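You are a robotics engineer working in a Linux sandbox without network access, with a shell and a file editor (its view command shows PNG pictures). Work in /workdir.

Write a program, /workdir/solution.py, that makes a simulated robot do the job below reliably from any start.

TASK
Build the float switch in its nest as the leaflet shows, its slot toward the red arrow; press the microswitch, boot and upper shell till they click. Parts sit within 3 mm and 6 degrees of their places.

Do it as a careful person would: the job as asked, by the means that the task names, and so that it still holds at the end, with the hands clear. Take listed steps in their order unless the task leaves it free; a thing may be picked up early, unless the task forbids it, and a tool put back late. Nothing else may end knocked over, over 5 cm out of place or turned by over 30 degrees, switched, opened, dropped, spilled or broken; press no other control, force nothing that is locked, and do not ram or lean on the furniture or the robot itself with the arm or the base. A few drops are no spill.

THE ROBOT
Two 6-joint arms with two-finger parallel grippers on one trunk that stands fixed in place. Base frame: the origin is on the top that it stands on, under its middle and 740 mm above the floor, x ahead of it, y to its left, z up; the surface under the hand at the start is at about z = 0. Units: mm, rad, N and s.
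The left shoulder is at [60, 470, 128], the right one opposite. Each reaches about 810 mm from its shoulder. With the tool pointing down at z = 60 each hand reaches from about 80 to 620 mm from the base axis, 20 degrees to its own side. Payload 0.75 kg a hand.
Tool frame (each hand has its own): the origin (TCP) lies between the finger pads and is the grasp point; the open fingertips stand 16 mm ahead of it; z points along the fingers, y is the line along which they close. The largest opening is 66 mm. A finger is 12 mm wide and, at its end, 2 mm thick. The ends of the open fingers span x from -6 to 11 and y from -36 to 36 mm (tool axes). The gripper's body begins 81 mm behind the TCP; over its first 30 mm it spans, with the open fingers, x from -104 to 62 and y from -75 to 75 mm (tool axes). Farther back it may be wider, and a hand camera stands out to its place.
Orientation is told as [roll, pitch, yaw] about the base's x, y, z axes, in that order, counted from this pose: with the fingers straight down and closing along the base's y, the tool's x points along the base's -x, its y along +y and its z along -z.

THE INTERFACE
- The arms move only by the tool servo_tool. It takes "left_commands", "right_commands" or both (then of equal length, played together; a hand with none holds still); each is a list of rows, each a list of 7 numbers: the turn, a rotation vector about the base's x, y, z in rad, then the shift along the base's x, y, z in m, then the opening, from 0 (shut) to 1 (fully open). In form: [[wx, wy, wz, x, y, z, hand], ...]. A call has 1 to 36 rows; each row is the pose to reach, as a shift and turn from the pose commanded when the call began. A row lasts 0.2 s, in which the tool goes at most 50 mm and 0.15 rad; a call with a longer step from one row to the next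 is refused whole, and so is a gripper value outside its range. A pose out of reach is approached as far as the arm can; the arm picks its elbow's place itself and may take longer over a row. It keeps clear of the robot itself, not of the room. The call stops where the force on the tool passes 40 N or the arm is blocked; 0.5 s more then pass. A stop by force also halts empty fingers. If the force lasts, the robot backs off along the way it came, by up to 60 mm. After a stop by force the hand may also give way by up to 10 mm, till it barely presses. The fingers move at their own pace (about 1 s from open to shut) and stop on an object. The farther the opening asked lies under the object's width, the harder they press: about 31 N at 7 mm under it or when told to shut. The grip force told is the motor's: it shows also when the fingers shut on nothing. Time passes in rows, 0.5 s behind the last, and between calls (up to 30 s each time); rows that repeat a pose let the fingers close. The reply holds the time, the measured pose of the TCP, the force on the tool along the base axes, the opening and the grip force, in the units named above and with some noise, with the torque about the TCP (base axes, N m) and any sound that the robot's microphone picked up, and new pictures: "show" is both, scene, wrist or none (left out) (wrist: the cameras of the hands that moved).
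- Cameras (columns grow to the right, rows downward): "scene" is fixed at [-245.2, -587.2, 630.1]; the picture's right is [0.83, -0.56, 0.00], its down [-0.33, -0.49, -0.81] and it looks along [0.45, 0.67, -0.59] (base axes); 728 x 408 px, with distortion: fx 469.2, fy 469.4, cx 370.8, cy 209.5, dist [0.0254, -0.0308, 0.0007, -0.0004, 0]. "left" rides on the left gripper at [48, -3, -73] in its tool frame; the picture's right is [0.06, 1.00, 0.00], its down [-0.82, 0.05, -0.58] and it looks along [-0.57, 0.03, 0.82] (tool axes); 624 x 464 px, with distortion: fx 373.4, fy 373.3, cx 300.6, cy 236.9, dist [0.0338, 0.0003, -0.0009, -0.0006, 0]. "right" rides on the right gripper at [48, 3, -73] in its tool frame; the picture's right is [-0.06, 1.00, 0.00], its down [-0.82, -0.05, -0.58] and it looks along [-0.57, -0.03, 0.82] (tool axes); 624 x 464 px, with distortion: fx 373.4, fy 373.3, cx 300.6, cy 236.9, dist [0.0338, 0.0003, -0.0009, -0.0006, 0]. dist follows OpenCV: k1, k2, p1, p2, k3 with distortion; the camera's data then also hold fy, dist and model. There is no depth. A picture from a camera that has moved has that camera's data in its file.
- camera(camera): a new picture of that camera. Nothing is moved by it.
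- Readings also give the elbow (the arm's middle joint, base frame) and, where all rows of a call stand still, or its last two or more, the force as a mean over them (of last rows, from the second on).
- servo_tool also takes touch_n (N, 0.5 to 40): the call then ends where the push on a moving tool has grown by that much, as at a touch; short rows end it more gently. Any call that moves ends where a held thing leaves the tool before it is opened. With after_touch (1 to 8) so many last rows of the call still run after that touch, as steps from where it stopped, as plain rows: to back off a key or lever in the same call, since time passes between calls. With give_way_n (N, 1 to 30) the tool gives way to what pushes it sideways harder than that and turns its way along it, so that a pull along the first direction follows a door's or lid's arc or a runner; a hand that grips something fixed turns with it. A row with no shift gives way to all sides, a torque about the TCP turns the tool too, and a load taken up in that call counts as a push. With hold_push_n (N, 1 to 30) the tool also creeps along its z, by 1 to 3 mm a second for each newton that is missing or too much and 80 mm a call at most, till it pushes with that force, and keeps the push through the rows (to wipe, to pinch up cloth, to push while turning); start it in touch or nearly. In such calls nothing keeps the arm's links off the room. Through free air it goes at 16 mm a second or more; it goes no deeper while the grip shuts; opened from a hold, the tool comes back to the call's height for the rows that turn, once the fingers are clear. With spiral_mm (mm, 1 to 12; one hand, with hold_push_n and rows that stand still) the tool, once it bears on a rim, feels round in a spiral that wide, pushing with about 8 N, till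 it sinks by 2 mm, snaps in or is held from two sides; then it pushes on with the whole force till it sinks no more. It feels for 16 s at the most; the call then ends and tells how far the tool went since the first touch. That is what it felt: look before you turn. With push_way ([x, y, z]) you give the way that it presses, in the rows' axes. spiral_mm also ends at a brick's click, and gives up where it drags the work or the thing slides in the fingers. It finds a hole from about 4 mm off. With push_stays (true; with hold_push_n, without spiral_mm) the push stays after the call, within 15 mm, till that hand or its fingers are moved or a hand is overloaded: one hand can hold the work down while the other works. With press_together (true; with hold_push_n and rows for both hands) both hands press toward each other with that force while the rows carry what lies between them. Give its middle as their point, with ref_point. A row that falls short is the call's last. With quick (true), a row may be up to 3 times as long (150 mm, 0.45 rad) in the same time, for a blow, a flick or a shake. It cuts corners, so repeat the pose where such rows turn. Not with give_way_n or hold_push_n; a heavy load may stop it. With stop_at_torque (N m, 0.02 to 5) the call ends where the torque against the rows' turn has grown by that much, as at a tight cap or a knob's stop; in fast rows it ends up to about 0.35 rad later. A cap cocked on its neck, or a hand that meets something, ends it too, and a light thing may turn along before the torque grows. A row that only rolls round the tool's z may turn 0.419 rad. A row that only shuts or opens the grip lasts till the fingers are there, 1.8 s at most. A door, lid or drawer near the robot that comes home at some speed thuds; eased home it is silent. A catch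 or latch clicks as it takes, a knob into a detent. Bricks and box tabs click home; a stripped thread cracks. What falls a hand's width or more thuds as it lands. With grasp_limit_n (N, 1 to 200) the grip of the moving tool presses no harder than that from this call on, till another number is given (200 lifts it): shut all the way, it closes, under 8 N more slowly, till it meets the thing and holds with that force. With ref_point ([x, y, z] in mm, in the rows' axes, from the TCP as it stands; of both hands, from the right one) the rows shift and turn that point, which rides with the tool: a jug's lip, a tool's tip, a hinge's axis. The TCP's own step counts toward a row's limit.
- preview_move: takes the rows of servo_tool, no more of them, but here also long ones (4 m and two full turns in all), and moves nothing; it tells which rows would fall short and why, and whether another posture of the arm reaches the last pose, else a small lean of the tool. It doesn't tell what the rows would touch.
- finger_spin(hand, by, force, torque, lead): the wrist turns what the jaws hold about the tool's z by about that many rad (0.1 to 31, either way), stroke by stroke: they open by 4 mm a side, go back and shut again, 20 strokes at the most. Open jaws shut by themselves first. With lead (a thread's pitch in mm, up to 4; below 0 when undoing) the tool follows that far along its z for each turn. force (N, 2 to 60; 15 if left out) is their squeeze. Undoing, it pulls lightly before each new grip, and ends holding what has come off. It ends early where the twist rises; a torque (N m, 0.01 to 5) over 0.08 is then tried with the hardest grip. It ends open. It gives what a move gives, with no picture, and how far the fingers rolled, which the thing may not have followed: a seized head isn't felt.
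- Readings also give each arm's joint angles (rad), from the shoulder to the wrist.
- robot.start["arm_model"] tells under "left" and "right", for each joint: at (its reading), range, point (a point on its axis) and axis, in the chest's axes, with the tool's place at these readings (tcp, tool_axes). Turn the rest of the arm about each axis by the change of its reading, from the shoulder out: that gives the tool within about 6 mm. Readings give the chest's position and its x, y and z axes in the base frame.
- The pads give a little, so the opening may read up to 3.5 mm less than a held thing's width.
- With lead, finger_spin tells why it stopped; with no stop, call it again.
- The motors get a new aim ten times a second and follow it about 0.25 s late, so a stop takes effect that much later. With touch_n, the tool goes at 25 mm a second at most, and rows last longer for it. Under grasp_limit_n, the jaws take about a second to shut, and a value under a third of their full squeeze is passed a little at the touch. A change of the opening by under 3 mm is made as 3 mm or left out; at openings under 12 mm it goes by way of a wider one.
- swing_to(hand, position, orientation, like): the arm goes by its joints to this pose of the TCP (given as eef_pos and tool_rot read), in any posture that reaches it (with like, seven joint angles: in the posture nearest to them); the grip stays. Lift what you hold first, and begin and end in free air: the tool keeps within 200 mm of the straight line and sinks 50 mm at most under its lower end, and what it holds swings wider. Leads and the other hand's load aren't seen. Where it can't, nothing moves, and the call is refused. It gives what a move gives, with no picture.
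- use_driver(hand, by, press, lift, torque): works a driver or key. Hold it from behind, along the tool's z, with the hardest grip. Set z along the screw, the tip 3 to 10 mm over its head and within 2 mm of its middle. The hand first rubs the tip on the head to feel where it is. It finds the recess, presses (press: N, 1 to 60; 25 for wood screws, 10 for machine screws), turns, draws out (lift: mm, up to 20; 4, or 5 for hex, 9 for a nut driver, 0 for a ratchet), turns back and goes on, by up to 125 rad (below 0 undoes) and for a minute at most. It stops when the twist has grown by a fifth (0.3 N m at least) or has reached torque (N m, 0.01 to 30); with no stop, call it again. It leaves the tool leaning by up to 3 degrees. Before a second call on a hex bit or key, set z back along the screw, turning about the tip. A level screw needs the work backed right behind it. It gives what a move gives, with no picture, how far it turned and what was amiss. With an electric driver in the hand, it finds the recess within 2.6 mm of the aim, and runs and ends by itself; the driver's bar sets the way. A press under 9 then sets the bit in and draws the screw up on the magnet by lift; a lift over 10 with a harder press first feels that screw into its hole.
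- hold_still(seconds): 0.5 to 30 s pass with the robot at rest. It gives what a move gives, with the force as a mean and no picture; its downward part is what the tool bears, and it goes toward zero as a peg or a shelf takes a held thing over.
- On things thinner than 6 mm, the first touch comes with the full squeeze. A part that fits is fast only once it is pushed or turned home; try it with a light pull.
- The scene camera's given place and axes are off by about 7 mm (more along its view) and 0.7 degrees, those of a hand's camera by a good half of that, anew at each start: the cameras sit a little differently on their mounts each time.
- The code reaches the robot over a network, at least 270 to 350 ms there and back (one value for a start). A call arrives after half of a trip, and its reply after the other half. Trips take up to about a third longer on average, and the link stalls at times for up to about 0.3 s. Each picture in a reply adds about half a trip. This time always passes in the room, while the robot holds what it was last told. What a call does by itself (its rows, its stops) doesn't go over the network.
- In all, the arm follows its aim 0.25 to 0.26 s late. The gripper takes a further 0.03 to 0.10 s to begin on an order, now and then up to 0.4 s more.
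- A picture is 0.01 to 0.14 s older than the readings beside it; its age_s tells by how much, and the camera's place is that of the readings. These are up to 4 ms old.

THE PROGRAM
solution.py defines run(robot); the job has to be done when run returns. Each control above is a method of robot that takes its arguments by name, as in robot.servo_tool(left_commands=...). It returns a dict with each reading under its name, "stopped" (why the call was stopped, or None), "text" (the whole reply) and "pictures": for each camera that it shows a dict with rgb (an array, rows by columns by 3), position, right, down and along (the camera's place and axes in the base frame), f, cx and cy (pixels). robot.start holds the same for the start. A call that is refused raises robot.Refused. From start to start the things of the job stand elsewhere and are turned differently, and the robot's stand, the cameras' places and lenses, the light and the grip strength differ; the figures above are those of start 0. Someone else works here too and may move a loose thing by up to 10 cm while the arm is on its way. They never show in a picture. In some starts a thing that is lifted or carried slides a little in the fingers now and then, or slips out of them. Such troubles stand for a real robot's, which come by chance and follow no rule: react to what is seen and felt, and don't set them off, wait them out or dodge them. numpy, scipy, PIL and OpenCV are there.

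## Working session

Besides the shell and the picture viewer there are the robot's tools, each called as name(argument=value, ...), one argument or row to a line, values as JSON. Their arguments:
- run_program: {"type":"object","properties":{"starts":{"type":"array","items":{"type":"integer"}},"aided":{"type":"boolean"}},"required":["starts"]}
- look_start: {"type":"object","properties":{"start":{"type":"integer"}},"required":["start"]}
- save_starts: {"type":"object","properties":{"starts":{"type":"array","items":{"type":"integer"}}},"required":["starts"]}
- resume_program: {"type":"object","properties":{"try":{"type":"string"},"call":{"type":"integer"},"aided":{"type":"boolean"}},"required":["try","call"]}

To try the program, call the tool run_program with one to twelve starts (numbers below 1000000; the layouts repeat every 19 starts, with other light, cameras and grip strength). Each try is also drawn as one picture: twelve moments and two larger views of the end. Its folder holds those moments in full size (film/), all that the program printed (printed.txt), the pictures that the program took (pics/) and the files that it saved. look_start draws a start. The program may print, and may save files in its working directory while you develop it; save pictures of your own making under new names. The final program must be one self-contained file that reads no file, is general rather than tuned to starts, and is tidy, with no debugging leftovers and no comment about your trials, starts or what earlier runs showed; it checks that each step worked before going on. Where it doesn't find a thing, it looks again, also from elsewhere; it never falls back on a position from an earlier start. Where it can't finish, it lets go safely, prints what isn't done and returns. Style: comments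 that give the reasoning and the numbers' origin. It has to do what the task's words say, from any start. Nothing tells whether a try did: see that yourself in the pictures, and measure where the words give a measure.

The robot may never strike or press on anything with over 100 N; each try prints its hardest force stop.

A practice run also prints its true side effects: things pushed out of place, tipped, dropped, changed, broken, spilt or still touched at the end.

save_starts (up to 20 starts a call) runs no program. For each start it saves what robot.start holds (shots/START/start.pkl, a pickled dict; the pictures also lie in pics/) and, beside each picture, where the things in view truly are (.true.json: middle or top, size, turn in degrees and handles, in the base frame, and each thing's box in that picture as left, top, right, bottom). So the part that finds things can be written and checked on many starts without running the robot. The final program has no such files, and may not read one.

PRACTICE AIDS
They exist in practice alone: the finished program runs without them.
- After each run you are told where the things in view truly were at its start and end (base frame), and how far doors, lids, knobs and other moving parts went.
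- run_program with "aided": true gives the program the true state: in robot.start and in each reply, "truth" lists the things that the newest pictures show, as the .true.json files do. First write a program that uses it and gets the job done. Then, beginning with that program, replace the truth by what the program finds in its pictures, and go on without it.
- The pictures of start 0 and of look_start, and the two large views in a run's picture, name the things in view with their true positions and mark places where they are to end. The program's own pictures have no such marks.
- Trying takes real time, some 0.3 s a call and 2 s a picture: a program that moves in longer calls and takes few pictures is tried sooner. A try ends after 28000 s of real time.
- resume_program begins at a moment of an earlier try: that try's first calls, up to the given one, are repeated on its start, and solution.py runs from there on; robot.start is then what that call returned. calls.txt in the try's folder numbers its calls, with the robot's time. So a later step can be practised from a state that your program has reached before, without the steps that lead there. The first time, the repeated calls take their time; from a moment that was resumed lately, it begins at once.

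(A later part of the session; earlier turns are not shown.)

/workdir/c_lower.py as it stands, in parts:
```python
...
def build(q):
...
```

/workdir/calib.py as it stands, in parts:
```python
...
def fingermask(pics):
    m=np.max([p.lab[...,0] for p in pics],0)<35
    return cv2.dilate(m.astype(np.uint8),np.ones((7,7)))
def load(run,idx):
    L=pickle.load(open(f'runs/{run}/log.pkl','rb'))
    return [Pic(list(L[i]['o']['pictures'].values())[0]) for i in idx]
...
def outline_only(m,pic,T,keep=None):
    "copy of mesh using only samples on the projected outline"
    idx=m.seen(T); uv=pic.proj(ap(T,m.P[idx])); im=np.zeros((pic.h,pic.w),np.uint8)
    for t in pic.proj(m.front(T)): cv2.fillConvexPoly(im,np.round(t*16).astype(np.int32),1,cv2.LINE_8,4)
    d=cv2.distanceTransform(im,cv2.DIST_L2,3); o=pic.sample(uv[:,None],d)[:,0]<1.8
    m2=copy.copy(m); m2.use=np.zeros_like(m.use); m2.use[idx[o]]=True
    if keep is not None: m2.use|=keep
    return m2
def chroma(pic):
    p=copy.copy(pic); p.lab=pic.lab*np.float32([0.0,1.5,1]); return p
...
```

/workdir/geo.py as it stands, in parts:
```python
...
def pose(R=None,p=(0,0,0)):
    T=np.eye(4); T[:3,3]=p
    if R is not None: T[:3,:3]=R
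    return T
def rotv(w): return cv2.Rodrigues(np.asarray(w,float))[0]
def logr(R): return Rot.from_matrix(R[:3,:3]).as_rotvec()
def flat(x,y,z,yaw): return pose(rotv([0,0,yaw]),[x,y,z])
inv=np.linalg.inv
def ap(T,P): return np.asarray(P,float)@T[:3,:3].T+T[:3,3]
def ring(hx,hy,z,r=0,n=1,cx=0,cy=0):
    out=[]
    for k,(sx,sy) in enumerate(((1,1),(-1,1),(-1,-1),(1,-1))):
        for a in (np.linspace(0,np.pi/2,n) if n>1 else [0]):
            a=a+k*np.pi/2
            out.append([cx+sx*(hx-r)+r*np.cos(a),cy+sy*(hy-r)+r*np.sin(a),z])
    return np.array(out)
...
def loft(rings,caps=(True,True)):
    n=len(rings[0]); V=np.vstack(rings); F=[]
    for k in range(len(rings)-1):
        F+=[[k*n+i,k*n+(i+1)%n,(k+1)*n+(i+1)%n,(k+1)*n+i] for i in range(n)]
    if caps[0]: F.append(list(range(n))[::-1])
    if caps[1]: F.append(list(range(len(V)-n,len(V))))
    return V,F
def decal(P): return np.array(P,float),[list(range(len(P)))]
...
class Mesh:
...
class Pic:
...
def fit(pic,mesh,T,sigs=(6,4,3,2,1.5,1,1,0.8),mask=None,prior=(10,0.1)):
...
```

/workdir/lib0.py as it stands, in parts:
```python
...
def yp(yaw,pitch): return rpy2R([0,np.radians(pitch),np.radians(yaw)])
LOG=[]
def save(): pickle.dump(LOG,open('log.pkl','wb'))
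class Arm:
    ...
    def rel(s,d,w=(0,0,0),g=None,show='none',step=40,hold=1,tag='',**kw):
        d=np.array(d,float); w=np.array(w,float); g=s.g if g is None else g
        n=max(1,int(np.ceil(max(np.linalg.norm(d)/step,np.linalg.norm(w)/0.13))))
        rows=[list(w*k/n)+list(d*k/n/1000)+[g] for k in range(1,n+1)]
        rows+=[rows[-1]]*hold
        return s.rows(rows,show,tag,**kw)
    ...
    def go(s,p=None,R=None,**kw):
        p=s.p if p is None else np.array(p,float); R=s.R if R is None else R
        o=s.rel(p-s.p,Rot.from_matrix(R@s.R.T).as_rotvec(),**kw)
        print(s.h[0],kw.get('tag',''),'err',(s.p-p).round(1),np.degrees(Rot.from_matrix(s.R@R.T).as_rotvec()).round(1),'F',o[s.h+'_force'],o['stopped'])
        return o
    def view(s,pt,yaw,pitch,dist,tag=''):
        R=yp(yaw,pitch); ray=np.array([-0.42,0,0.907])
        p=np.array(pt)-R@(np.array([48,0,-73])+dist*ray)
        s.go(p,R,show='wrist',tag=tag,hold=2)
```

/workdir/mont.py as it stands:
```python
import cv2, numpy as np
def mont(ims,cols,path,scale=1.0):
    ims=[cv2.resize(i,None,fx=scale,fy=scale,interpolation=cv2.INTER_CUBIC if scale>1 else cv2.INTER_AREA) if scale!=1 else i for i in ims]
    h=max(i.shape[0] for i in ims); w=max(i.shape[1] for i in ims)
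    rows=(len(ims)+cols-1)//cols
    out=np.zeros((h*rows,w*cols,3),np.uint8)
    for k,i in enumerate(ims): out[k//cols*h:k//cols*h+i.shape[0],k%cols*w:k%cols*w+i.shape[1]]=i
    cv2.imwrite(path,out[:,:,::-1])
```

View /workdir/tmp/a.png

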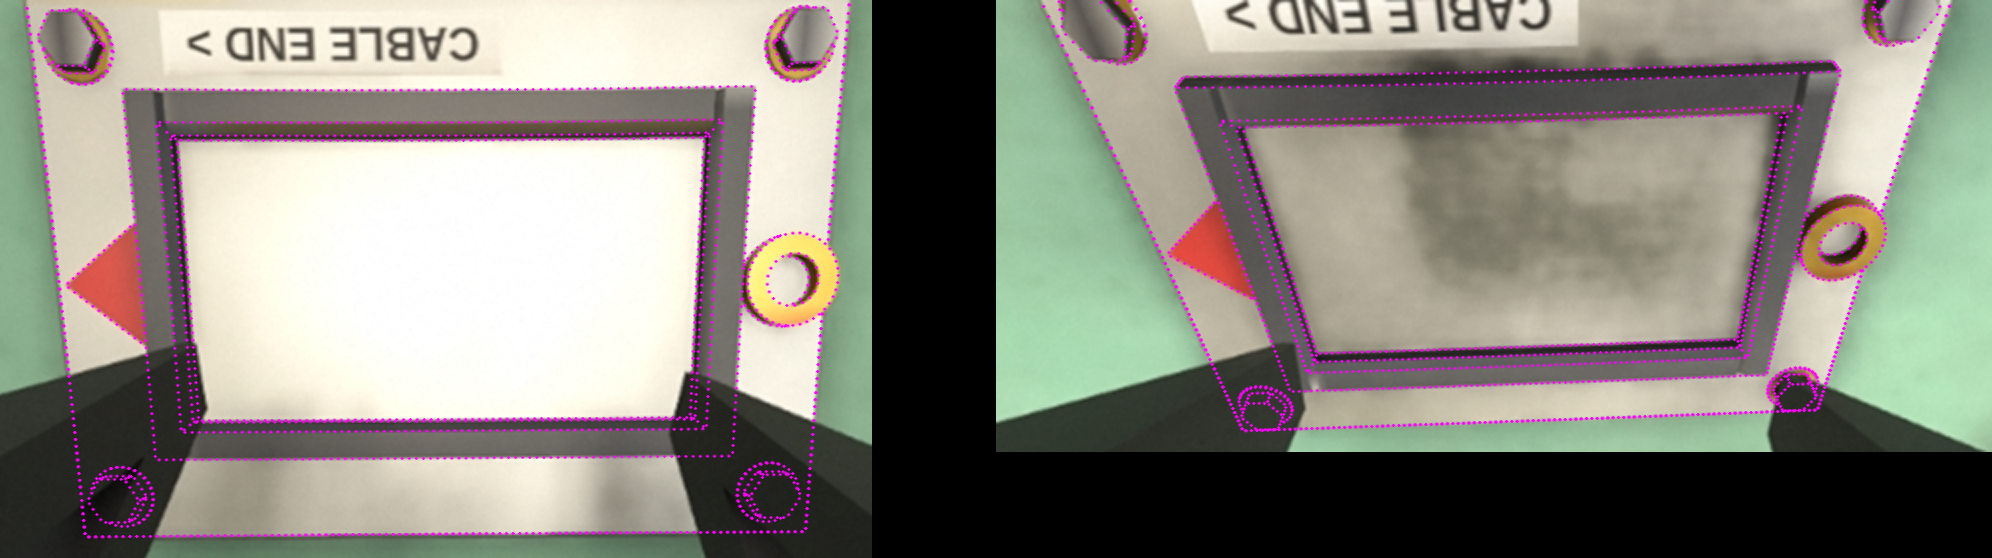

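View /workdir/tmp/b.png

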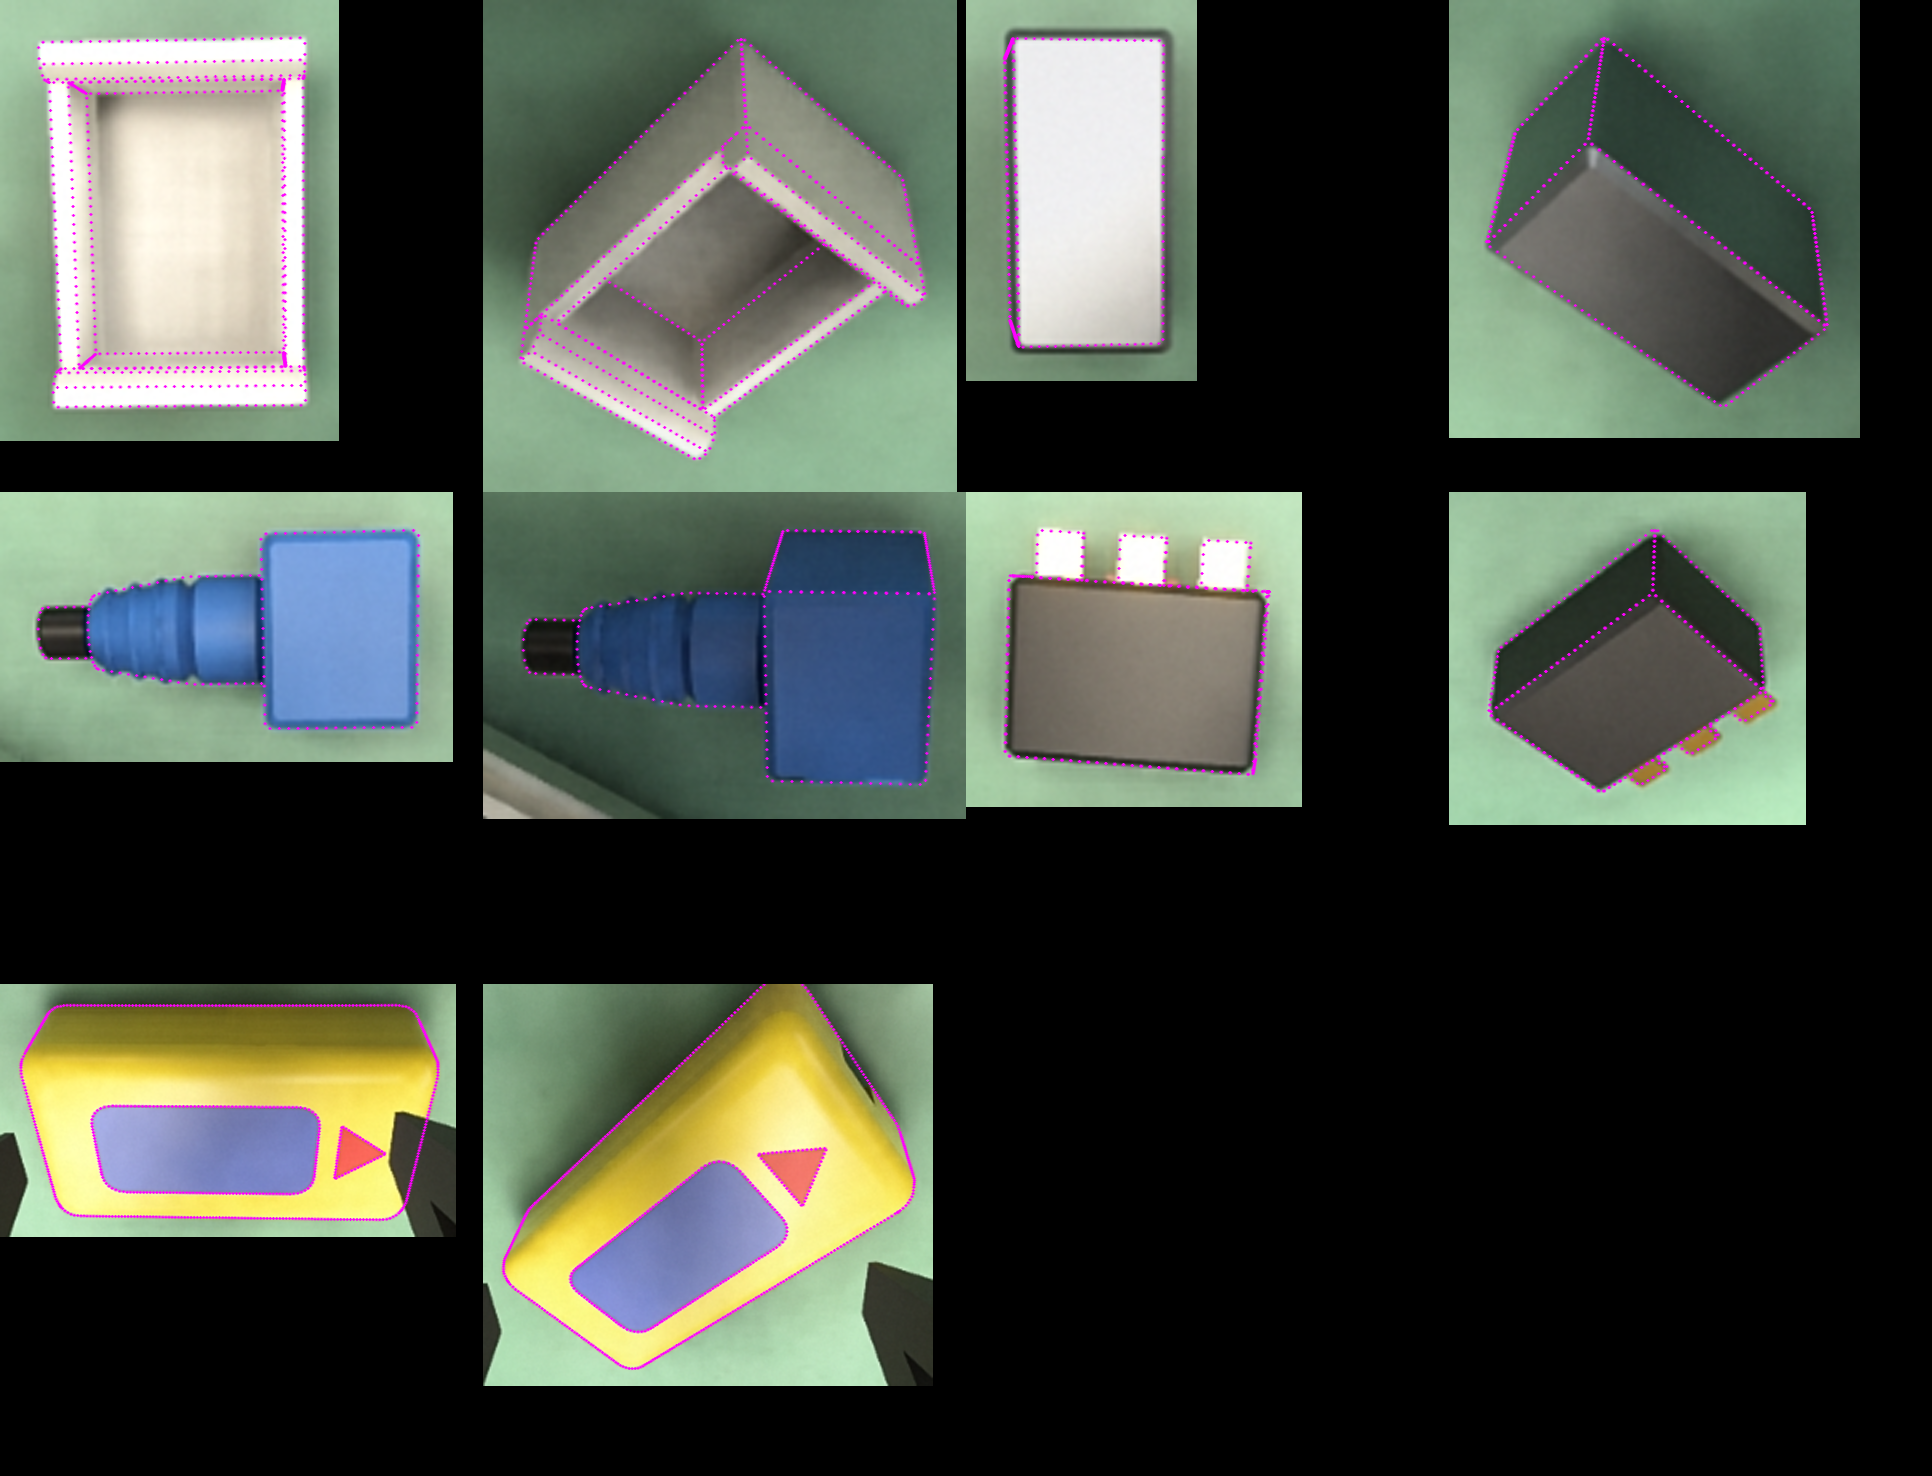

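```bash
cd /workdir
cat lib0.py > solution.py; cat >> solution.py <<'EOF'
def run(robot):
    rng=np.random.default_rng(1)
    L=Arm(robot,'left'); Rr=Arm(robot,'right'); LOG.append(dict(start=robot.start))
    Rr.go([250,-330,230],yp(0,0))
    for A,sg,shell,oth in ((L,1,[295,298,8],None),(Rr,-1,[128,-251,25],None)):
        A.go([250,15,110],yp(0,0))
        A.go([235,15,70],yp(0,0),show='wrist',tag='nest')
        for ax in range(3):
            for s,n in ((1,8),(-1,16),(1,8)):
                for k in range(n):
                    d=np.zeros(3); d[ax]=s*1.5
                    A.rel(d,tag='step',show='wrist' if k%4==3 and sg==1 else 'none',hold=1)
        for ax in range(3):
            for s,n in ((1,5),(-1,10),(1,5)):
                for k in range(n):
                    w=np.zeros(3); w[ax]=s*0.012
                    A.rel([0,0,0],w,tag='step',show='wrist' if k%5==4 and sg==1 else 'none',hold=1)
        for k in range(4): 
            o=robot.hold_still(seconds=2); LOG.append(dict(h=A.h,tag='still',o=o))
        for yaw in (0,-40,-80,-120,-60,10,50,90,30):
            A.view([245,15,8],sg*yaw,rng.uniform(-12,20),rng.uniform(150,230),'nest')
        A.go([250,sg*250,170],yp(0,0))
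        for yaw in ((0,-50,-100,40,80) if sg==1 else (100,140,180,120)):
            A.view(shell,yaw,rng.uniform(-12,20),rng.uniform(150,220),'shell')
        A.go([250,sg*330,230],yp(0,0))
        for g in (0.7,0.45,0.3,0.0,1.0):
            A.rel([0,0,0],g=g,hold=6,show='wrist',tag='fingers')
    save()
EOF
```

```text
(no output)
```

run_program(
  starts=[0,19],
  aided=true,
)

```text
start 0: the program ran to its end; ended at 552 s after 366 calls; force stops 0; side effects: none; picture: runs/004_start0/film.png
truly, at the start (base frame, mm): lower float shell middle [295.0, 298.0, 8.0], turned 148.0 degrees; ballast weight middle [144.0, 75.0, 12.0], turned -133.0 degrees; ball cage middle [314.0, 195.0, 11.0], turned 143.0 degrees; steel ball middle [375.0, 87.0, 10.0], turned 2.0 degrees; microswitch middle [116.0, -96.0, 6.0], turned -163.0 degrees; cable boot middle [152.0, -3.0, 11.0], turned -58.0 degrees; upper float shell middle [128.0, -251.0, 16.0], turned -153.0 degrees; float switch leaflet middle [545.0, 31.0, 133.0], turned -92.0 degrees
truly, at the end (base frame, mm): lower float shell middle [295.0, 298.0, 8.0], turned 148.0 degrees; ballast weight middle [144.0, 75.0, 12.0], turned -133.0 degrees; ball cage middle [314.0, 195.0, 11.0], turned 143.0 degrees; steel ball middle [375.0, 87.0, 10.0], turned 2.0 degrees; microswitch middle [116.0, -96.0, 6.0], turned -163.0 degrees; cable boot middle [152.0, -3.0, 11.0], turned -58.0 degrees; upper float shell middle [128.0, -251.0, 16.0], turned -153.0 degrees; float switch leaflet middle [545.0, 31.0, 133.0], turned -92.0 degrees
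r  err [2.1 2.8 6.1] [ 0.4 -0.3  0.2] F [7.1, 7.6, 4.6] None
l  err [-1.9  5.9  0.7] [ 0.2 -0.2  0. ] F [-6.0, 15.4, -0.6] None
l nest err [ 1.7 -4.3  3.8] [-0.7 -0.6 -0. ] F [1.2, -3.9, 5.2] None
l nest err [  1.6  -1.  -14. ] [1.4 0.2 0.2] F [0.0, -0.4, -6.6] None
l nest err [-0.  -0.7  8.2] [-0.4  1.9  0.1] F [6.0, -14.7, 2.2] None
l nest err [-1.9  2.6 10.1] [-1.4  1.1 -0.6] F [-6.7, 13.6, -3.5] None
l nest err [ 1.8 -0.8 -1. ] [-0.2  0.6  0.4] F [-5.6, 19.6, -3.6] None
l nest err [ -1.9  -0.  -14.1] [ 2.6  0.3 -0.5] F [6.8, -19.3, -0.8] None
l nest err [ 0.1 -0.5 -3.8] [ 3.  -1.6  0.1] F [1.9, -5.4, -3.0] None
l nest err [ 1.8  0.1 18.1] [-0.7 -2.3 -0.5] F [-3.5, 9.8, -1.3] None
l nest err [-2.1  0.8  0.5] [ 0.8 -0.6 -0.3] F [-5.8, 13.9, -1.1] None
l nest err [  2.   -0.6 -16.1] [1.7 1.6 0.6] F [7.2, -21.2, 0.5] None
l  err [ 1.3 -4.8 14.4] [-1.7  1.4  0.3] F [8.2, -9.4, 2.0] None
l shell err [-4.   3.5  2.6] [ 0.   0.6 -0.2] F [6.9, -8.9, 1.1] None
l shell err [-0.7 -0.2  2.6] [-1.5  0.1  0.3] F [-10.7, 4.9, -1.6] None
l shell err [ 3.  -1.5 -4.1] [ 0.6  1.2 -0.1] F [9.1, -6.6, 1.0] None
l shell err [-0.2  1.   1. ] [ 2.2  1.5 -1. ] F [8.2, -4.2, 1.7] None
l shell err [-0.2  0.7 -0.4] [ 0.8 -0.   0.3] F [8.5, -6.1, 0.6] None
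l  err [ 0.9 -1.5 -2.6] [-0.4  2.   0.1] F [0.0, -0.3, -7.5] None
r  err [-3.6 -6.9 -1.7] [-0.1 -0.2 -0.3] F [-6.0, -18.1, -4.2] None
r nest err [2.4 0.9 4.4] [ 0.3 -0.1  0.1] F [-0.3, -2.2, 3.5] None
r nest err [ 12.7   0.8 -28.5] [-1.8  1.9  0.4] F [1.0, 1.2, -7.0] None
r nest err [-1.6 -0.3 20.6] [ 2.3  1.6 -0.6] F [-7.6, -17.8, -3.9] None
r nest err [1.3 0.5 0.6] [ 0.2  0.8 -0.3] F [-7.6, -20.7, -5.7] None
r nest err [ 0.4  2.3 -6.9] [-0.9  0.7 -0.2] F [5.2, 13.6, 4.8] None
r nest err [-0.1 -1.7 -5.9] [-2.1 -0.7 -0. ] F [4.9, 15.0, -1.1] None
r nest err [-2.5 -1.5 12.5] [-1.1 -2.6  0.6] F [-6.9, -18.9, -3.4] None
r nest err [ 0.6  2.  -7.5] [-1.3 -0.2 -0.4] F [-6.2, -14.9, -5.9] None
r nest err [  1.6  -1.  -10.2] [-1.5 -0.3 -0.3] F [8.2, 20.6, 0.4] None
r nest err [-1.8  0.2 15.9] [ 1.4  2.  -0.3] F [-9.2, -16.3, -5.2] None
r  err [1.1 3.8 1.5] [-0.4  1.3  0.3] F [6.5, 9.7, 4.0] None
r shell err [ 1.3 -2.3  4.1] [-0.1  2.  -0.6] F [4.4, 8.7, 3.6] None
r shell err [-1.  -0.4  2.1] [0.5 0.2 0.3] F [1.8, 4.6, 5.6] None
r shell err [ 0.1 -4.1 -2.4] [-0.1  0.8 -0.4] F [-1.3, -8.9, -3.2] None
r shell err [-0.2  4.3  0.4] [-1.1 -0.4  0.9] F [3.9, 8.8, 3.1] None
r  err [-1.2 -0.8 -1.3] [-1.2 -0.4  0.2] F [-6.7, -5.2, -7.6] None

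start 19: the program ran to its end; ended at 532 s after 366 calls; force stops 0; side effects: none; picture: runs/004_start19/film.png
truly, at the start (base frame, mm): lower float shell middle [295.0, 298.0, 8.0], turned 148.0 degrees; ballast weight middle [144.0, 75.0, 12.0], turned -133.0 degrees; ball cage middle [314.0, 195.0, 11.0], turned 143.0 degrees; steel ball middle [375.0, 87.0, 10.0], turned 2.0 degrees; microswitch middle [116.0, -96.0, 6.0], turned -163.0 degrees; cable boot middle [152.0, -3.0, 11.0], turned -58.0 degrees; upper float shell middle [128.0, -251.0, 16.0], turned -153.0 degrees; float switch leaflet middle [545.0, 31.0, 133.0], turned -92.0 degrees
truly, at the end (base frame, mm): lower float shell middle [295.0, 298.0, 8.0], turned 148.0 degrees; ballast weight middle [144.0, 75.0, 12.0], turned -133.0 degrees; ball cage middle [314.0, 195.0, 11.0], turned 143.0 degrees; steel ball middle [375.0, 87.0, 10.0], turned 2.0 degrees; microswitch middle [116.0, -96.0, 6.0], turned -163.0 degrees; cable boot middle [152.0, -3.0, 11.0], turned -58.0 degrees; upper float shell middle [128.0, -251.0, 16.0], turned -153.0 degrees; float switch leaflet middle [545.0, 31.0, 133.0], turned -92.0 degrees
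r  err [2.  0.7 5.6] [ 0.4  0.1 -0. ] F [7.3, 6.8, 4.4] None
l  err [-1.1  2.2  0. ] [ 0.3 -0.4 -0.1] F [-7.0, 15.9, -3.8] None
l nest err [ 1.2 -2.5  5.5] [-0.3 -0.6 -0.1] F [1.9, -3.2, 4.5] None
l nest err [  3.    0.  -14.5] [ 1.5 -0.1  0.6] F [0.1, 1.4, -7.0] None
l nest err [-1.2 -2.3  8. ] [-0.1  2.2  0.1] F [4.9, -15.7, 2.5] None
l nest err [-1.8  2.2 11.5] [-1.7  1.1 -0.5] F [-5.7, 13.7, -3.6] None
l nest err [ 1.3  0.4 -0.7] [0.2 0.7 0.2] F [-7.0, 18.6, -3.2] None
l nest err [ -1.5  -0.9 -15.3] [ 2.5  0.  -0.6] F [6.7, -19.0, -0.5] None
l nest err [ 0.1  0.4 -3.8] [ 3.  -1.3  0.1] F [2.5, -5.2, -3.9] None
l nest err [ 1.5 -1.1 18.4] [-0.7 -2.8 -0.5] F [-3.9, 15.3, -4.5] None
l nest err [-1.7  1.5 -0.2] [ 0.8 -0.3 -0.2] F [-4.1, 12.4, 0.2] None
l nest err [  1.7  -0.7 -16.2] [1.7 1.8 1.1] F [5.3, -20.7, 0.6] None
l  err [ 2.8 -3.  16.6] [-1.9  1.  -0.1] F [7.0, -10.1, 2.2] None
l shell err [-4.   0.9  4.1] [-0.6  0.4 -0.2] F [5.2, -6.5, 2.9] None
l shell err [-1.6  1.6 -0.9] [-0.7  0.3  0.2] F [-6.5, 4.3, -1.0] None
l shell err [ 2.2 -1.8 -3.2] [ 0.3  1.1 -0.3] F [9.1, -7.4, 1.9] None
l shell err [-0.3  0.2 -0.3] [ 2.5  1.6 -0.7] F [9.7, -5.2, 0.7] None
l shell err [ 0.5  0.6 -0.6] [ 1.1 -0.2 -0.1] F [9.6, -5.7, 0.9] None
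l  err [ 1.  -1.3 -2.5] [-0.6  2.4  0.2] F [-0.3, -0.5, -7.4] None
r  err [-3.8 -6.8 -2.3] [ 0.1 -0.4  0.1] F [-6.2, -18.1, -4.7] None
r nest err [1.6 3.1 4.8] [ 0.1 -0.4  0.1] F [1.9, 4.4, 4.9] None
r nest err [ 13.1   1.1 -25.8] [-1.4  1.9  0.3] F [3.0, 9.6, -3.1] None
r nest err [-1.9 -0.5 18.7] [ 1.9  1.1 -0.5] F [-1.5, -3.2, 1.5] None
r nest err [ 1.7 -0.4 -1.4] [ 0.1  0.8 -0.6] F [-7.5, -18.9, -5.5] None
r nest err [-1.5  2.  -6.1] [-1.   1.3  0.2] F [2.3, 7.4, 2.0] None
r nest err [ 1.8 -1.3 -5.7] [-2.6 -1.2 -0.1] F [5.4, 14.0, -0.2] None
r nest err [-3.  -0.9 12.4] [-0.7 -2.4 -0. ] F [-6.7, -18.7, -2.7] None
r nest err [ 0.6  0.6 -6.6] [-1.3 -0.2  0. ] F [-6.0, -14.6, -6.5] None
r nest err [  1.5  -0.7 -11.4] [-1.6 -0.3 -0.2] F [5.5, 14.6, -2.1] None
r nest err [-0.7  0.8 17.4] [ 1.3  2.2 -0.4] F [-9.6, -16.8, -4.3] None
r  err [0.4 5.2 1. ] [0.1 1.4 0.3] F [7.2, 9.2, 2.0] None
r shell err [ 0.8 -3.4  3.5] [ 0.2  1.8 -0.4] F [5.1, 9.0, 3.8] None
r shell err [-0.1 -0.1  4.2] [1.  0.1 0.4] F [-0.4, 1.7, 6.2] None
r shell err [-1.2 -4.  -3.8] [-0.6  0.6 -0.3] F [-2.1, -8.0, -3.0] None
r shell err [1.3 3.8 0.3] [-1.1 -0.4  0.8] F [4.6, 8.3, 2.4] None
r  err [-3.  -0.3 -0.5] [-1.4 -0.3 -0.4] F [-7.0, -3.7, -7.1] None
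```

```bash
cd /workdir; cat > kin.py <<'EOF'
from geo import *
R0=np.diag([-1.,1,-1])
def rpy2R(r): return Rot.from_euler('xyz',r).as_matrix()@R0
def R2rpy(R): return Rot.from_matrix(R[:3,:3]@R0.T).as_euler('xyz')
J6=[0,1,3,4,5,6]
class Kin:
    def __init__(s,start,h):
        m=start['arm_model'][h]; s.q0=np.array(m['at'])[J6]; s.lim=np.array(m['range'])[J6]
        c=np.array(start['chest position']); s.pt=np.array(m['point'])[J6]+c; s.ax=np.array(m['axis'])[J6]; s.ax/=np.linalg.norm(s.ax,axis=1)[:,None]
        u,_,vt=np.linalg.svd(np.array(m['tool_axes']).T); s.T0=pose(u@vt,np.array(m['tcp'])+c)
    def fk(s,q,full=False):
        T=np.eye(4); A=[];P=[];Ts=[]
        for a,p,d in zip(s.ax,s.pt,q-s.q0):
            A.append(T[:3,:3]@a); P.append(ap(T,p)); R=rotv(a*d); T=T@pose(R,p-R@p); Ts.append(T)
        T=T@s.T0
        if not full: return T
        A=np.array(A);P=np.array(P)
        return T,np.vstack([A.T,np.cross(A,T[:3,3]-P).T]),A,P
    def ik(s,T,q):
        q=np.array(q,float)
        for _ in range(30):
            F,J,_,_=s.fk(q,True); e=np.r_[logr(T[:3,:3]@F[:3,:3].T),T[:3,3]-F[:3,3]]
            d=np.linalg.solve(J,e); q+=d*min(1,0.3/abs(d).max())
            if abs(d).max()<1e-6: break
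        return q
def readT(o,h): return pose(rpy2R(o[h+'_tool_rot']),o[h+'_eef_pos'])
def readq(o,h): return np.array(o[h+'_joint angles'])[J6]
EOF
cat > an1.py <<'EOF'
from kin import *
import pickle,sys
np.set_printoptions(linewidth=200,suppress=True,precision=2)
try:
    import matplotlib; matplotlib.use('Agg'); import matplotlib.pyplot as plt
except Exception as e: print(e); plt=None
L=pickle.load(open(f'runs/{sys.argv[1]}/log.pkl','rb')); st=L[0]['start']
out={}
for h in ('left','right'):
    K=Kin(st,h); C=readT(st,h); C[:3,:3]=R0; rec=[]; err=[]
    for l in L[1:]:
        if l['h']!=h: continue
        if 'rows' in l:
            r=np.array(l['rows'][-1]); C=pose(rotv(r[:3])@C[:3,:3],C[:3,3]+r[3:6]*1000)
        o=l['o']; q=readq(o,h); T=readT(o,h); F=K.fk(q)
        if 'short' in o['text']: print('SHORT',len(rec))
        err.append(np.r_[np.degrees(logr(T[:3,:3]@F[:3,:3].T)),T[:3,3]-F[:3,3]])
        q2=K.ik(T,q); rec.append((q2,K.ik(C,q),C.copy(),T,l['tag'],o[h+'_force'],o[h+'_torque'],o['clock']))
    err=np.array(err); print(h,'fk err mean',err.mean(0),'sd',err.std(0))
    out[h]=rec
pickle.dump(out,open(f'tmp/rec_{sys.argv[1]}.pkl','wb'))
if plt:
    f,a=plt.subplots(6,2,figsize=(18,12))
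    for c,h in enumerate(out):
        q=np.array([r[0] for r in out[h]]); qc=np.array([r[1] for r in out[h]]); i=np.array([r[4] in('step','still') for r in out[h]])
        for j in range(6):
            a[j,c].plot(1000*(qc[i,j]-q[i,j][0]),'.-'); a[j,c].plot(1000*(q[i,j]-q[i,j][0]),'.-'); a[j,c].plot(1000*(qc[i,j]-q[i,j]),'k-'); a[j,c].grid()
    plt.tight_layout(); plt.savefig('tmp/a.png',dpi=90)
EOF
python3 an1.py 004_start0
```

```text
No module named 'matplotlib'
left fk err mean [-0.01  0.   -0.01 -0.06 -0.16  0.15] sd [0.06 0.05 0.05 0.31 0.26 0.34]
SHORT 163
right fk err mean [ 0.   -0.    0.01 -0.08 -0.07  0.11] sd [0.07 0.05 0.06 0.34 0.23 0.34]
```

```bash
cd /workdir; cat >> mont.py <<'EOF'
def plot(series,title='',w=800,h=190,x=None,dots=False):
    im=np.full((h,w,3),255,np.uint8); ys=np.concatenate([np.asarray(s,float) for s in series]); lo,hi=np.nanmin(ys),np.nanmax(ys); hi+=1e-9
    X=[np.arange(len(s)) if x is None else np.asarray(x,float) for s in series]; x0=min(a.min() for a in X); x1=max(a.max() for a in X)+1e-9
    fy=lambda v:h-12-(v-lo)/(hi-lo)*(h-24)
    st=10**np.floor(np.log10((hi-lo)/2)); st*=5 if (hi-lo)/st>15 else 2 if (hi-lo)/st>7 else 1
    for v in np.arange(np.ceil(lo/st)*st,hi,st):
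        cv2.line(im,(40,int(fy(v))),(w,int(fy(v))),(220,220,220)); cv2.putText(im,f'{v:.4g}',(0,int(fy(v))+4),0,.4,(0,0,0))
    for k,(s,xx) in enumerate(zip(series,X)):
        p=np.c_[45+(xx-x0)/(x1-x0)*(w-55),fy(np.asarray(s,float))]; p=p[np.isfinite(p).all(1)].astype(np.int32); c=[(220,0,0),(0,0,220),(0,0,0),(0,160,0),(200,0,200),(220,140,0)][k%6]
        if not dots: cv2.polylines(im,[p],False,c,1,cv2.LINE_AA)
        for u in p: cv2.circle(im,tuple(int(v) for v in u),2 if dots else 1,c,-1)
    cv2.putText(im,f'{title} x:{x0:.3g}..{x1:.3g}',(50,12),0,.45,(0,0,0)); return im
EOF
cat > an2.py <<'EOF'
from mont import *
import pickle
out=pickle.load(open('tmp/rec_004_start0.pkl','rb')); ims=[]
for j in range(6):
    for h in out:
        q=np.array([r[0] for r in out[h]]); qc=np.array([r[1] for r in out[h]]); i=np.array([r[4] in('step','still') for r in out[h]])
        ims.append(plot([1000*(qc[i,j]-q[i,j][0]),1000*(q[i,j]-q[i,j][0]),1000*(qc[i,j]-q[i,j])],f'{h} j{j} cmd red, read blue, diff black (mrad)',900))
mont(ims,2,'tmp/a.png')
EOF
python3 an2.py
```

```text
(no output)
```

View /workdir/tmp/a.png

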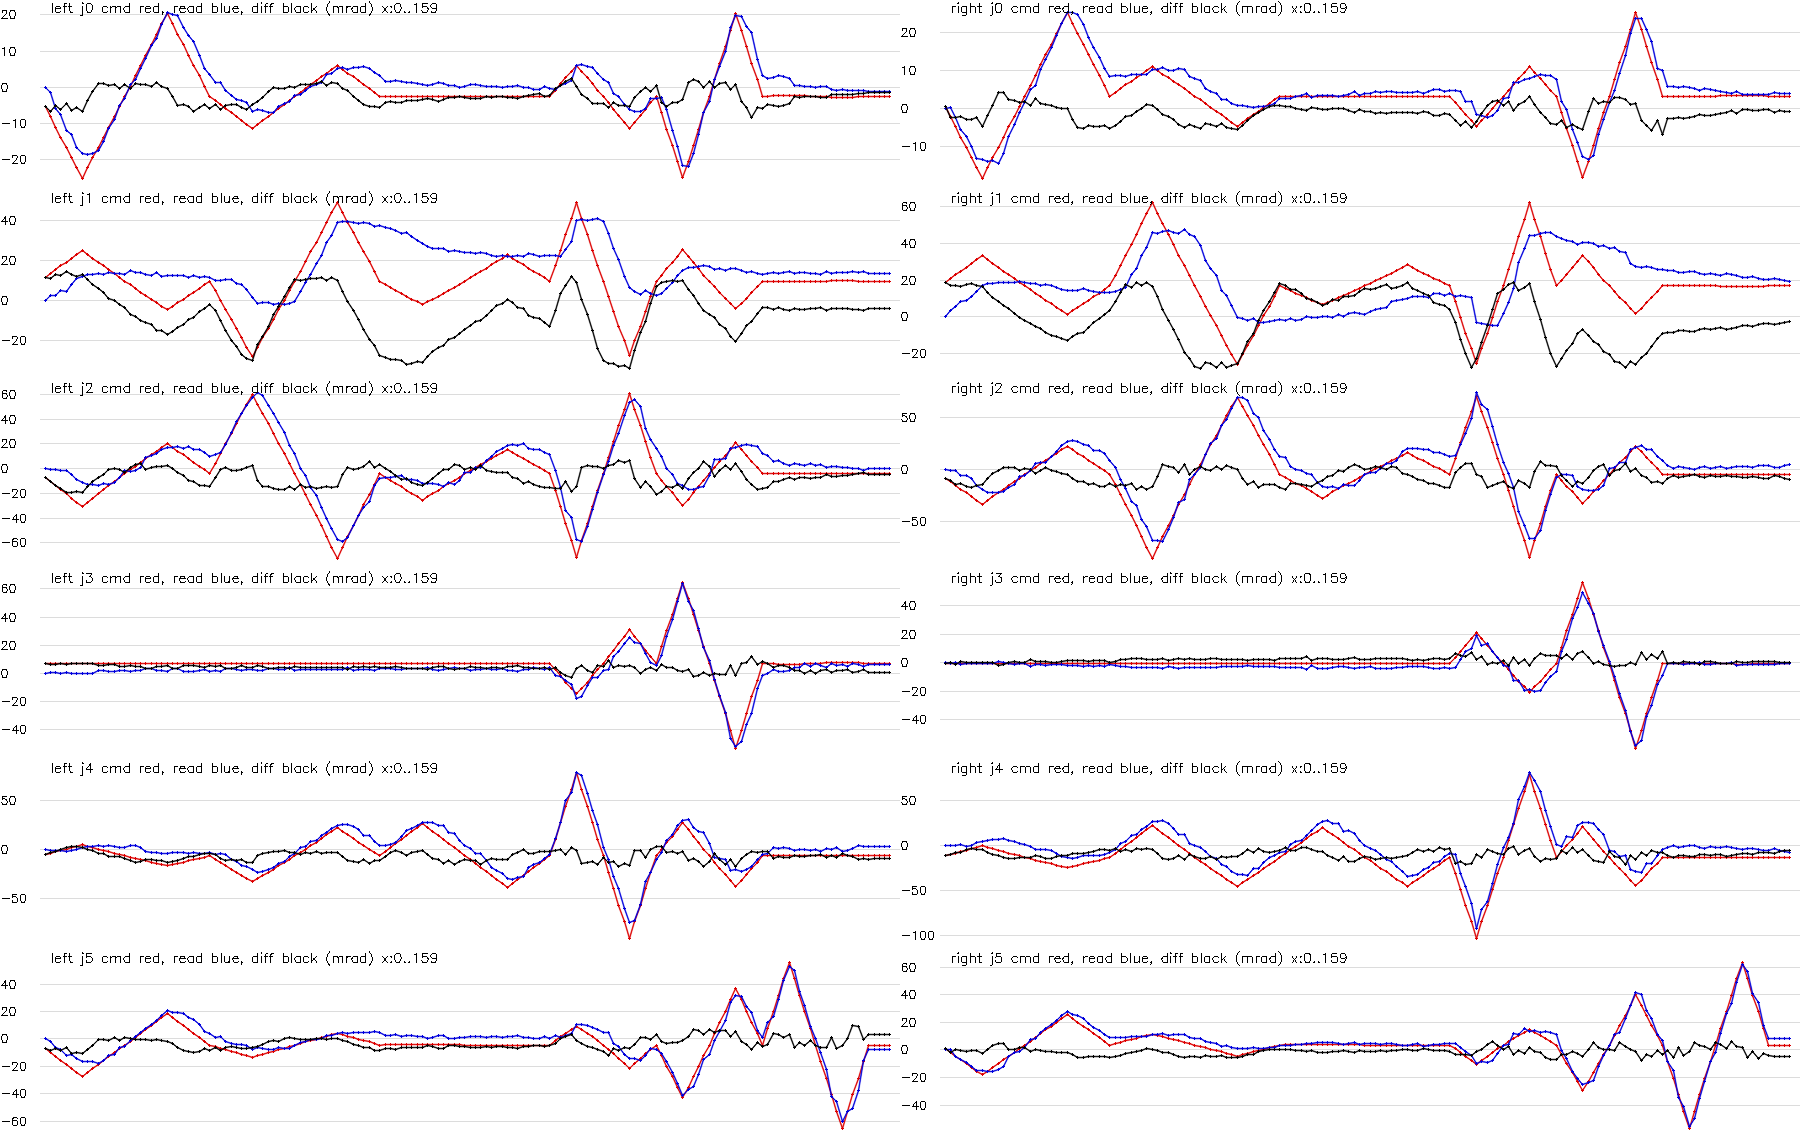

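```bash
cd /workdir; cat > an3.py <<'EOF'
from kin import *
from mont import *
import pickle,sys
np.set_printoptions(linewidth=200,suppress=True,precision=2)
ims=[]
st=pickle.load(open('shots/0/start.pkl','rb'))
out=pickle.load(open('tmp/rec_004_start0.pkl','rb'))
for h in out:
    K=Kin(st,h); rec=out[h][:163] if h=='right' else out[h]
    q=np.array([r[0] for r in rec]); qc=np.array([r[1] for r in rec])
    tau=[]
    for r in rec:
        T,J,_,_=K.fk(r[0],True); tau.append(J.T@np.r_[r[6],np.array(r[5])/1000])
    tau=np.array(tau); d=(qc-q)*1000
    for j in range(6):
        A=np.c_[tau[:,j],np.ones(len(d))]; x=np.linalg.lstsq(A,d[:,j],rcond=None)[0]
        print(h,j,'mrad per Nm',x.round(1),'res',(d[:,j]-A@x).std().round(2),'tau range',np.percentile(tau[:,j],[3,97]))
        if h=='left': ims.append(plot([d[:,j]],f'j{j} diff vs tau',500,300,tau[:,j],True))
mont(ims,3,'tmp/a.png')
EOF
python3 an3.py
cat > models.py <<'EOF'
from geo import *
import c_lower, c_nest
lp=dict(r=7.1,ri=3.85,bi=2,bz=3.4,sz=9,lo=3.4,lz=13.8,lt=4.64,tz=15,li=6.67,fz=4.1,rw=1.32,rs=8.9,rz=10.85,x1=-27.72,x2=14.75,x3=30.22,y1=19.75,y2=15.73,y3=11.74,t0=-16,t1=4,tw=9)
LOWER=Mesh(c_lower.build(lp),skip=lambda P:(P[:,0]>47)&(abs(P[:,1])<8)&(P[:,2]>5))
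npar=dict(px=83.4,py=56.4,pc=0.02,ix=55.5,iy=29.5,w=8.03,h=5.5,c=2,cz=1.9,t1=82,t0=65,tw=13.7,ro=9.6,ri=5.4,rh=4.6,rx=-74.45,wr=7,wh=0.5,hr=5.65,hh=4.7,bx=74,by=46.95)
NEST=Mesh(c_nest.build(npar))
def upper(q=dict(r=7.3,f=6.9,lx=31,ly=15,lr=6,lc=-6,t1=44,t0=31,tw=9)):
    R=lambda d,z:ring(55-d,29-d,z,max(q['r']-d,1),5)
    a=np.linspace(0,np.pi/2,5); f=q['f']
    s=[loft([R(0,0)]+[R(f*(1-np.cos(t)),31-f+f*np.sin(t)) for t in a])]
    z=31.05
    s.append(decal(ring(q['lx'],q['ly'],z,q['lr'],5,q['lc'])))
    s.append(decal([[q['t1'],0,z],[q['t0'],q['tw'],z],[q['t0'],-q['tw'],z]]))
    return s
UPPER=Mesh(upper())
EOF
cat > an4.py <<'EOF'
from calib import *
from kin import *
from models import *
import sys
np.set_printoptions(linewidth=200,suppress=True,precision=2)
run=sys.argv[1]
L=pickle.load(open(f'runs/{run}/log.pkl','rb')); st=L[0]['start']; obs=[]
for h in ('left','right'):
    ls=[l for l in L[1:] if l['h']==h and l['o'].get('pictures') and l['tag']!='fingers']
    pics=[Pic(l['o']['pictures'][h]) for l in ls]; fm=fingermask(pics); last={}
    for l,p in zip(ls,pics):
        name='nest' if l['tag']!='shell' else 'lower' if h=='left' else 'upper'
        m,W=dict(nest=(NEST,flat(245,14,8,np.radians(-88))),lower=(LOWER,flat(295,298,0,np.radians(148))),upper=(UPPER,flat(128,-251,0,np.radians(-153))))[name]
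        best=None
        inits=[last[name]] if l['tag']=='step' else [pose(None,[dx,dy,0])@pose(rotv([0,0,a]),W[:3,3])@pose(W[:3,:3]) for dx in (-9,0,9) for dy in (-9,0,9) for a in (-.06,.06)]
        for W in inits:
            T=inv(p.T)@W
            if name=='lower' : T,s=fit(chroma(p),outline_only(m,p,T,m.solid==m.solid.max()),T,sigs=(10,8,6,4,2,1.5,1),mask=fm); sg=(1,1,.8)
            else: sg=(10,8,6,4,3,2,1.5,1,1,.8) if l['tag']!='step' else (4,3,2,1.5,1,1,.8)
            T,s=fit(p,m,T,mask=fm,sigs=sg)
            if best is None or s>best[0]: best=(s,T)
        s,T=best; last[name]=p.T@T
        obs.append(dict(h=h,name=name,T=T,cam=p.T,o={k:v for k,v in l['o'].items() if k!='pictures'},tag=l['tag'],s=s))
        W=p.T@T
        if l['tag']=='step' and run.endswith('t0'): print(h,name,l['tag'],round(s,2),W[:3,3],np.degrees(Rot.from_matrix(W[:3,:3]).as_euler('xyz')))
pickle.dump(obs,open(f'tmp/obs_{run}.pkl','wb'))
EOF
(python3 an4.py 004_start19 &  python3 an4.py 004_start0; wait)
```

```text
left 0 mrad per Nm [-4.2 -1.9] res 2.3 tau range [-0.57  0.7 ]
left 1 mrad per Nm [ 1.  -8.2] res 12.86 tau range [-1.78  2.68]
left 2 mrad per Nm [-1.9 -5.3] res 5.11 tau range [-5.07  5.3 ]
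left 3 mrad per Nm [-2.8  3.3] res 3.27 tau range [-0.26  0.29]
left 4 mrad per Nm [ 1.6 -7.7] res 5.07 tau range [-3.45  3.2 ]
left 5 mrad per Nm [-50.   -2.6] res 4.13 tau range [-0.07  0.06]
right 0 mrad per Nm [-3.4 -1.2] res 2.02 tau range [-0.64  0.68]
right 1 mrad per Nm [ 1.4 -1.6] res 14.08 tau range [-2.73  2.99]
right 2 mrad per Nm [-1.7 -6.5] res 4.29 tau range [-5.54  5.74]
right 3 mrad per Nm [-0.6  1.8] res 1.99 tau range [-0.23  0.28]
right 4 mrad per Nm [  1.3 -10.2] res 3.37 tau range [-4.02  3.6 ]
right 5 mrad per Nm [-53.3  -1.5] res 2.5 tau range [-0.05  0.04]
left nest step 0.54 [245.65  13.77   5.65] [  0.02  -0.61 -85.93]
left nest step 0.49 [245.55  13.52   5.7 ] [ -0.    -0.65 -85.94]
left nest step 0.52 [245.37  13.53   5.67] [  0.    -0.65 -85.92]
left nest step 0.53 [245.44  14.1    5.54] [  0.08  -0.66 -85.95]
left nest step 0.54 [245.24  14.48   5.72] [  0.06  -0.59 -85.93]
left nest step 0.62 [245.4   15.01   5.43] [  0.1   -0.63 -85.94]
left nest step 0.62 [245.39  14.78   5.29] [  0.09  -0.61 -85.93]
left nest step 0.51 [245.59  14.32   5.64] [  0.02  -0.62 -85.93]
left nest step 0.47 [245.92  14.38   5.67] [  0.11  -0.6  -85.93]
left nest step 0.45 [246.2   14.64   5.51] [  0.06  -0.59 -85.93]
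left nest step 0.47 [246.14  14.3    5.68] [  0.07  -0.6  -85.93]
left nest step 0.51 [245.43  14.07   5.55] [ -0.03  -0.58 -85.93]
left nest step 0.53 [244.97  13.89   5.66] [ -0.04  -0.67 -85.93]
left nest step 0.54 [244.65  14.15   5.36] [ -0.03  -0.67 -85.95]
left nest step 0.53 [245.13  14.24   5.67] [  0.06  -0.62 -85.95]
left nest step 0.51 [245.38  14.34   5.16] [  0.12  -0.63 -85.94]
left nest step 0.48 [245.67  14.52   5.35] [  0.15  -0.61 -85.93]
left nest step 0.5 [245.58  14.67   5.15] [  0.15  -0.6  -85.94]
left nest step 0.5 [245.57  14.38   5.51] [  0.09  -0.59 -85.92]
left nest step 0.51 [245.74  14.42   5.59] [  0.08  -0.6  -85.91]
left nest step 0.49 [245.45  14.35   5.76] [  0.06  -0.64 -85.93]
left nest step 0.49 [245.31  14.53   5.51] [  0.02  -0.6  -85.91]
left nest step 0.48 [245.84  14.39   5.56] [  0.07  -0.62 -85.94]
left nest step 0.5 [245.5   14.41   5.71] [  0.1   -0.59 -85.93]
left nest step 0.5 [245.65  14.12   5.39] [  0.22  -0.68 -85.96]
left nest step 0.5 [245.51  14.56   5.51] [  0.1   -0.62 -85.92]
left nest step 0.5 [245.48  14.36   5.62] [ -0.06  -0.62 -85.92]
left nest step 0.51 [245.46  14.06   5.54] [ -0.02  -0.6  -85.92]
left nest step 0.57 [245.54  14.59   5.25] [ -0.    -0.36 -85.89]
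left nest step 0.54 [245.47  14.14   5.67] [  0.02  -0.6  -85.92]
left nest step 0.5 [245.66  14.07   5.9 ] [  0.05  -0.84 -85.98]
left nest step 0.51 [245.68  14.19   5.53] [  0.06  -0.62 -85.93]
left nest step 0.5 [245.82  14.73   5.67] [  0.03  -0.64 -85.91]
left nest step 0.51 [245.35  14.19   5.51] [  0.03  -0.58 -85.93]
left nest step 0.52 [245.26  13.86   5.63] [  0.01  -0.63 -85.94]
left nest step 0.52 [245.63  14.18   5.61] [  0.04  -0.61 -85.91]
```

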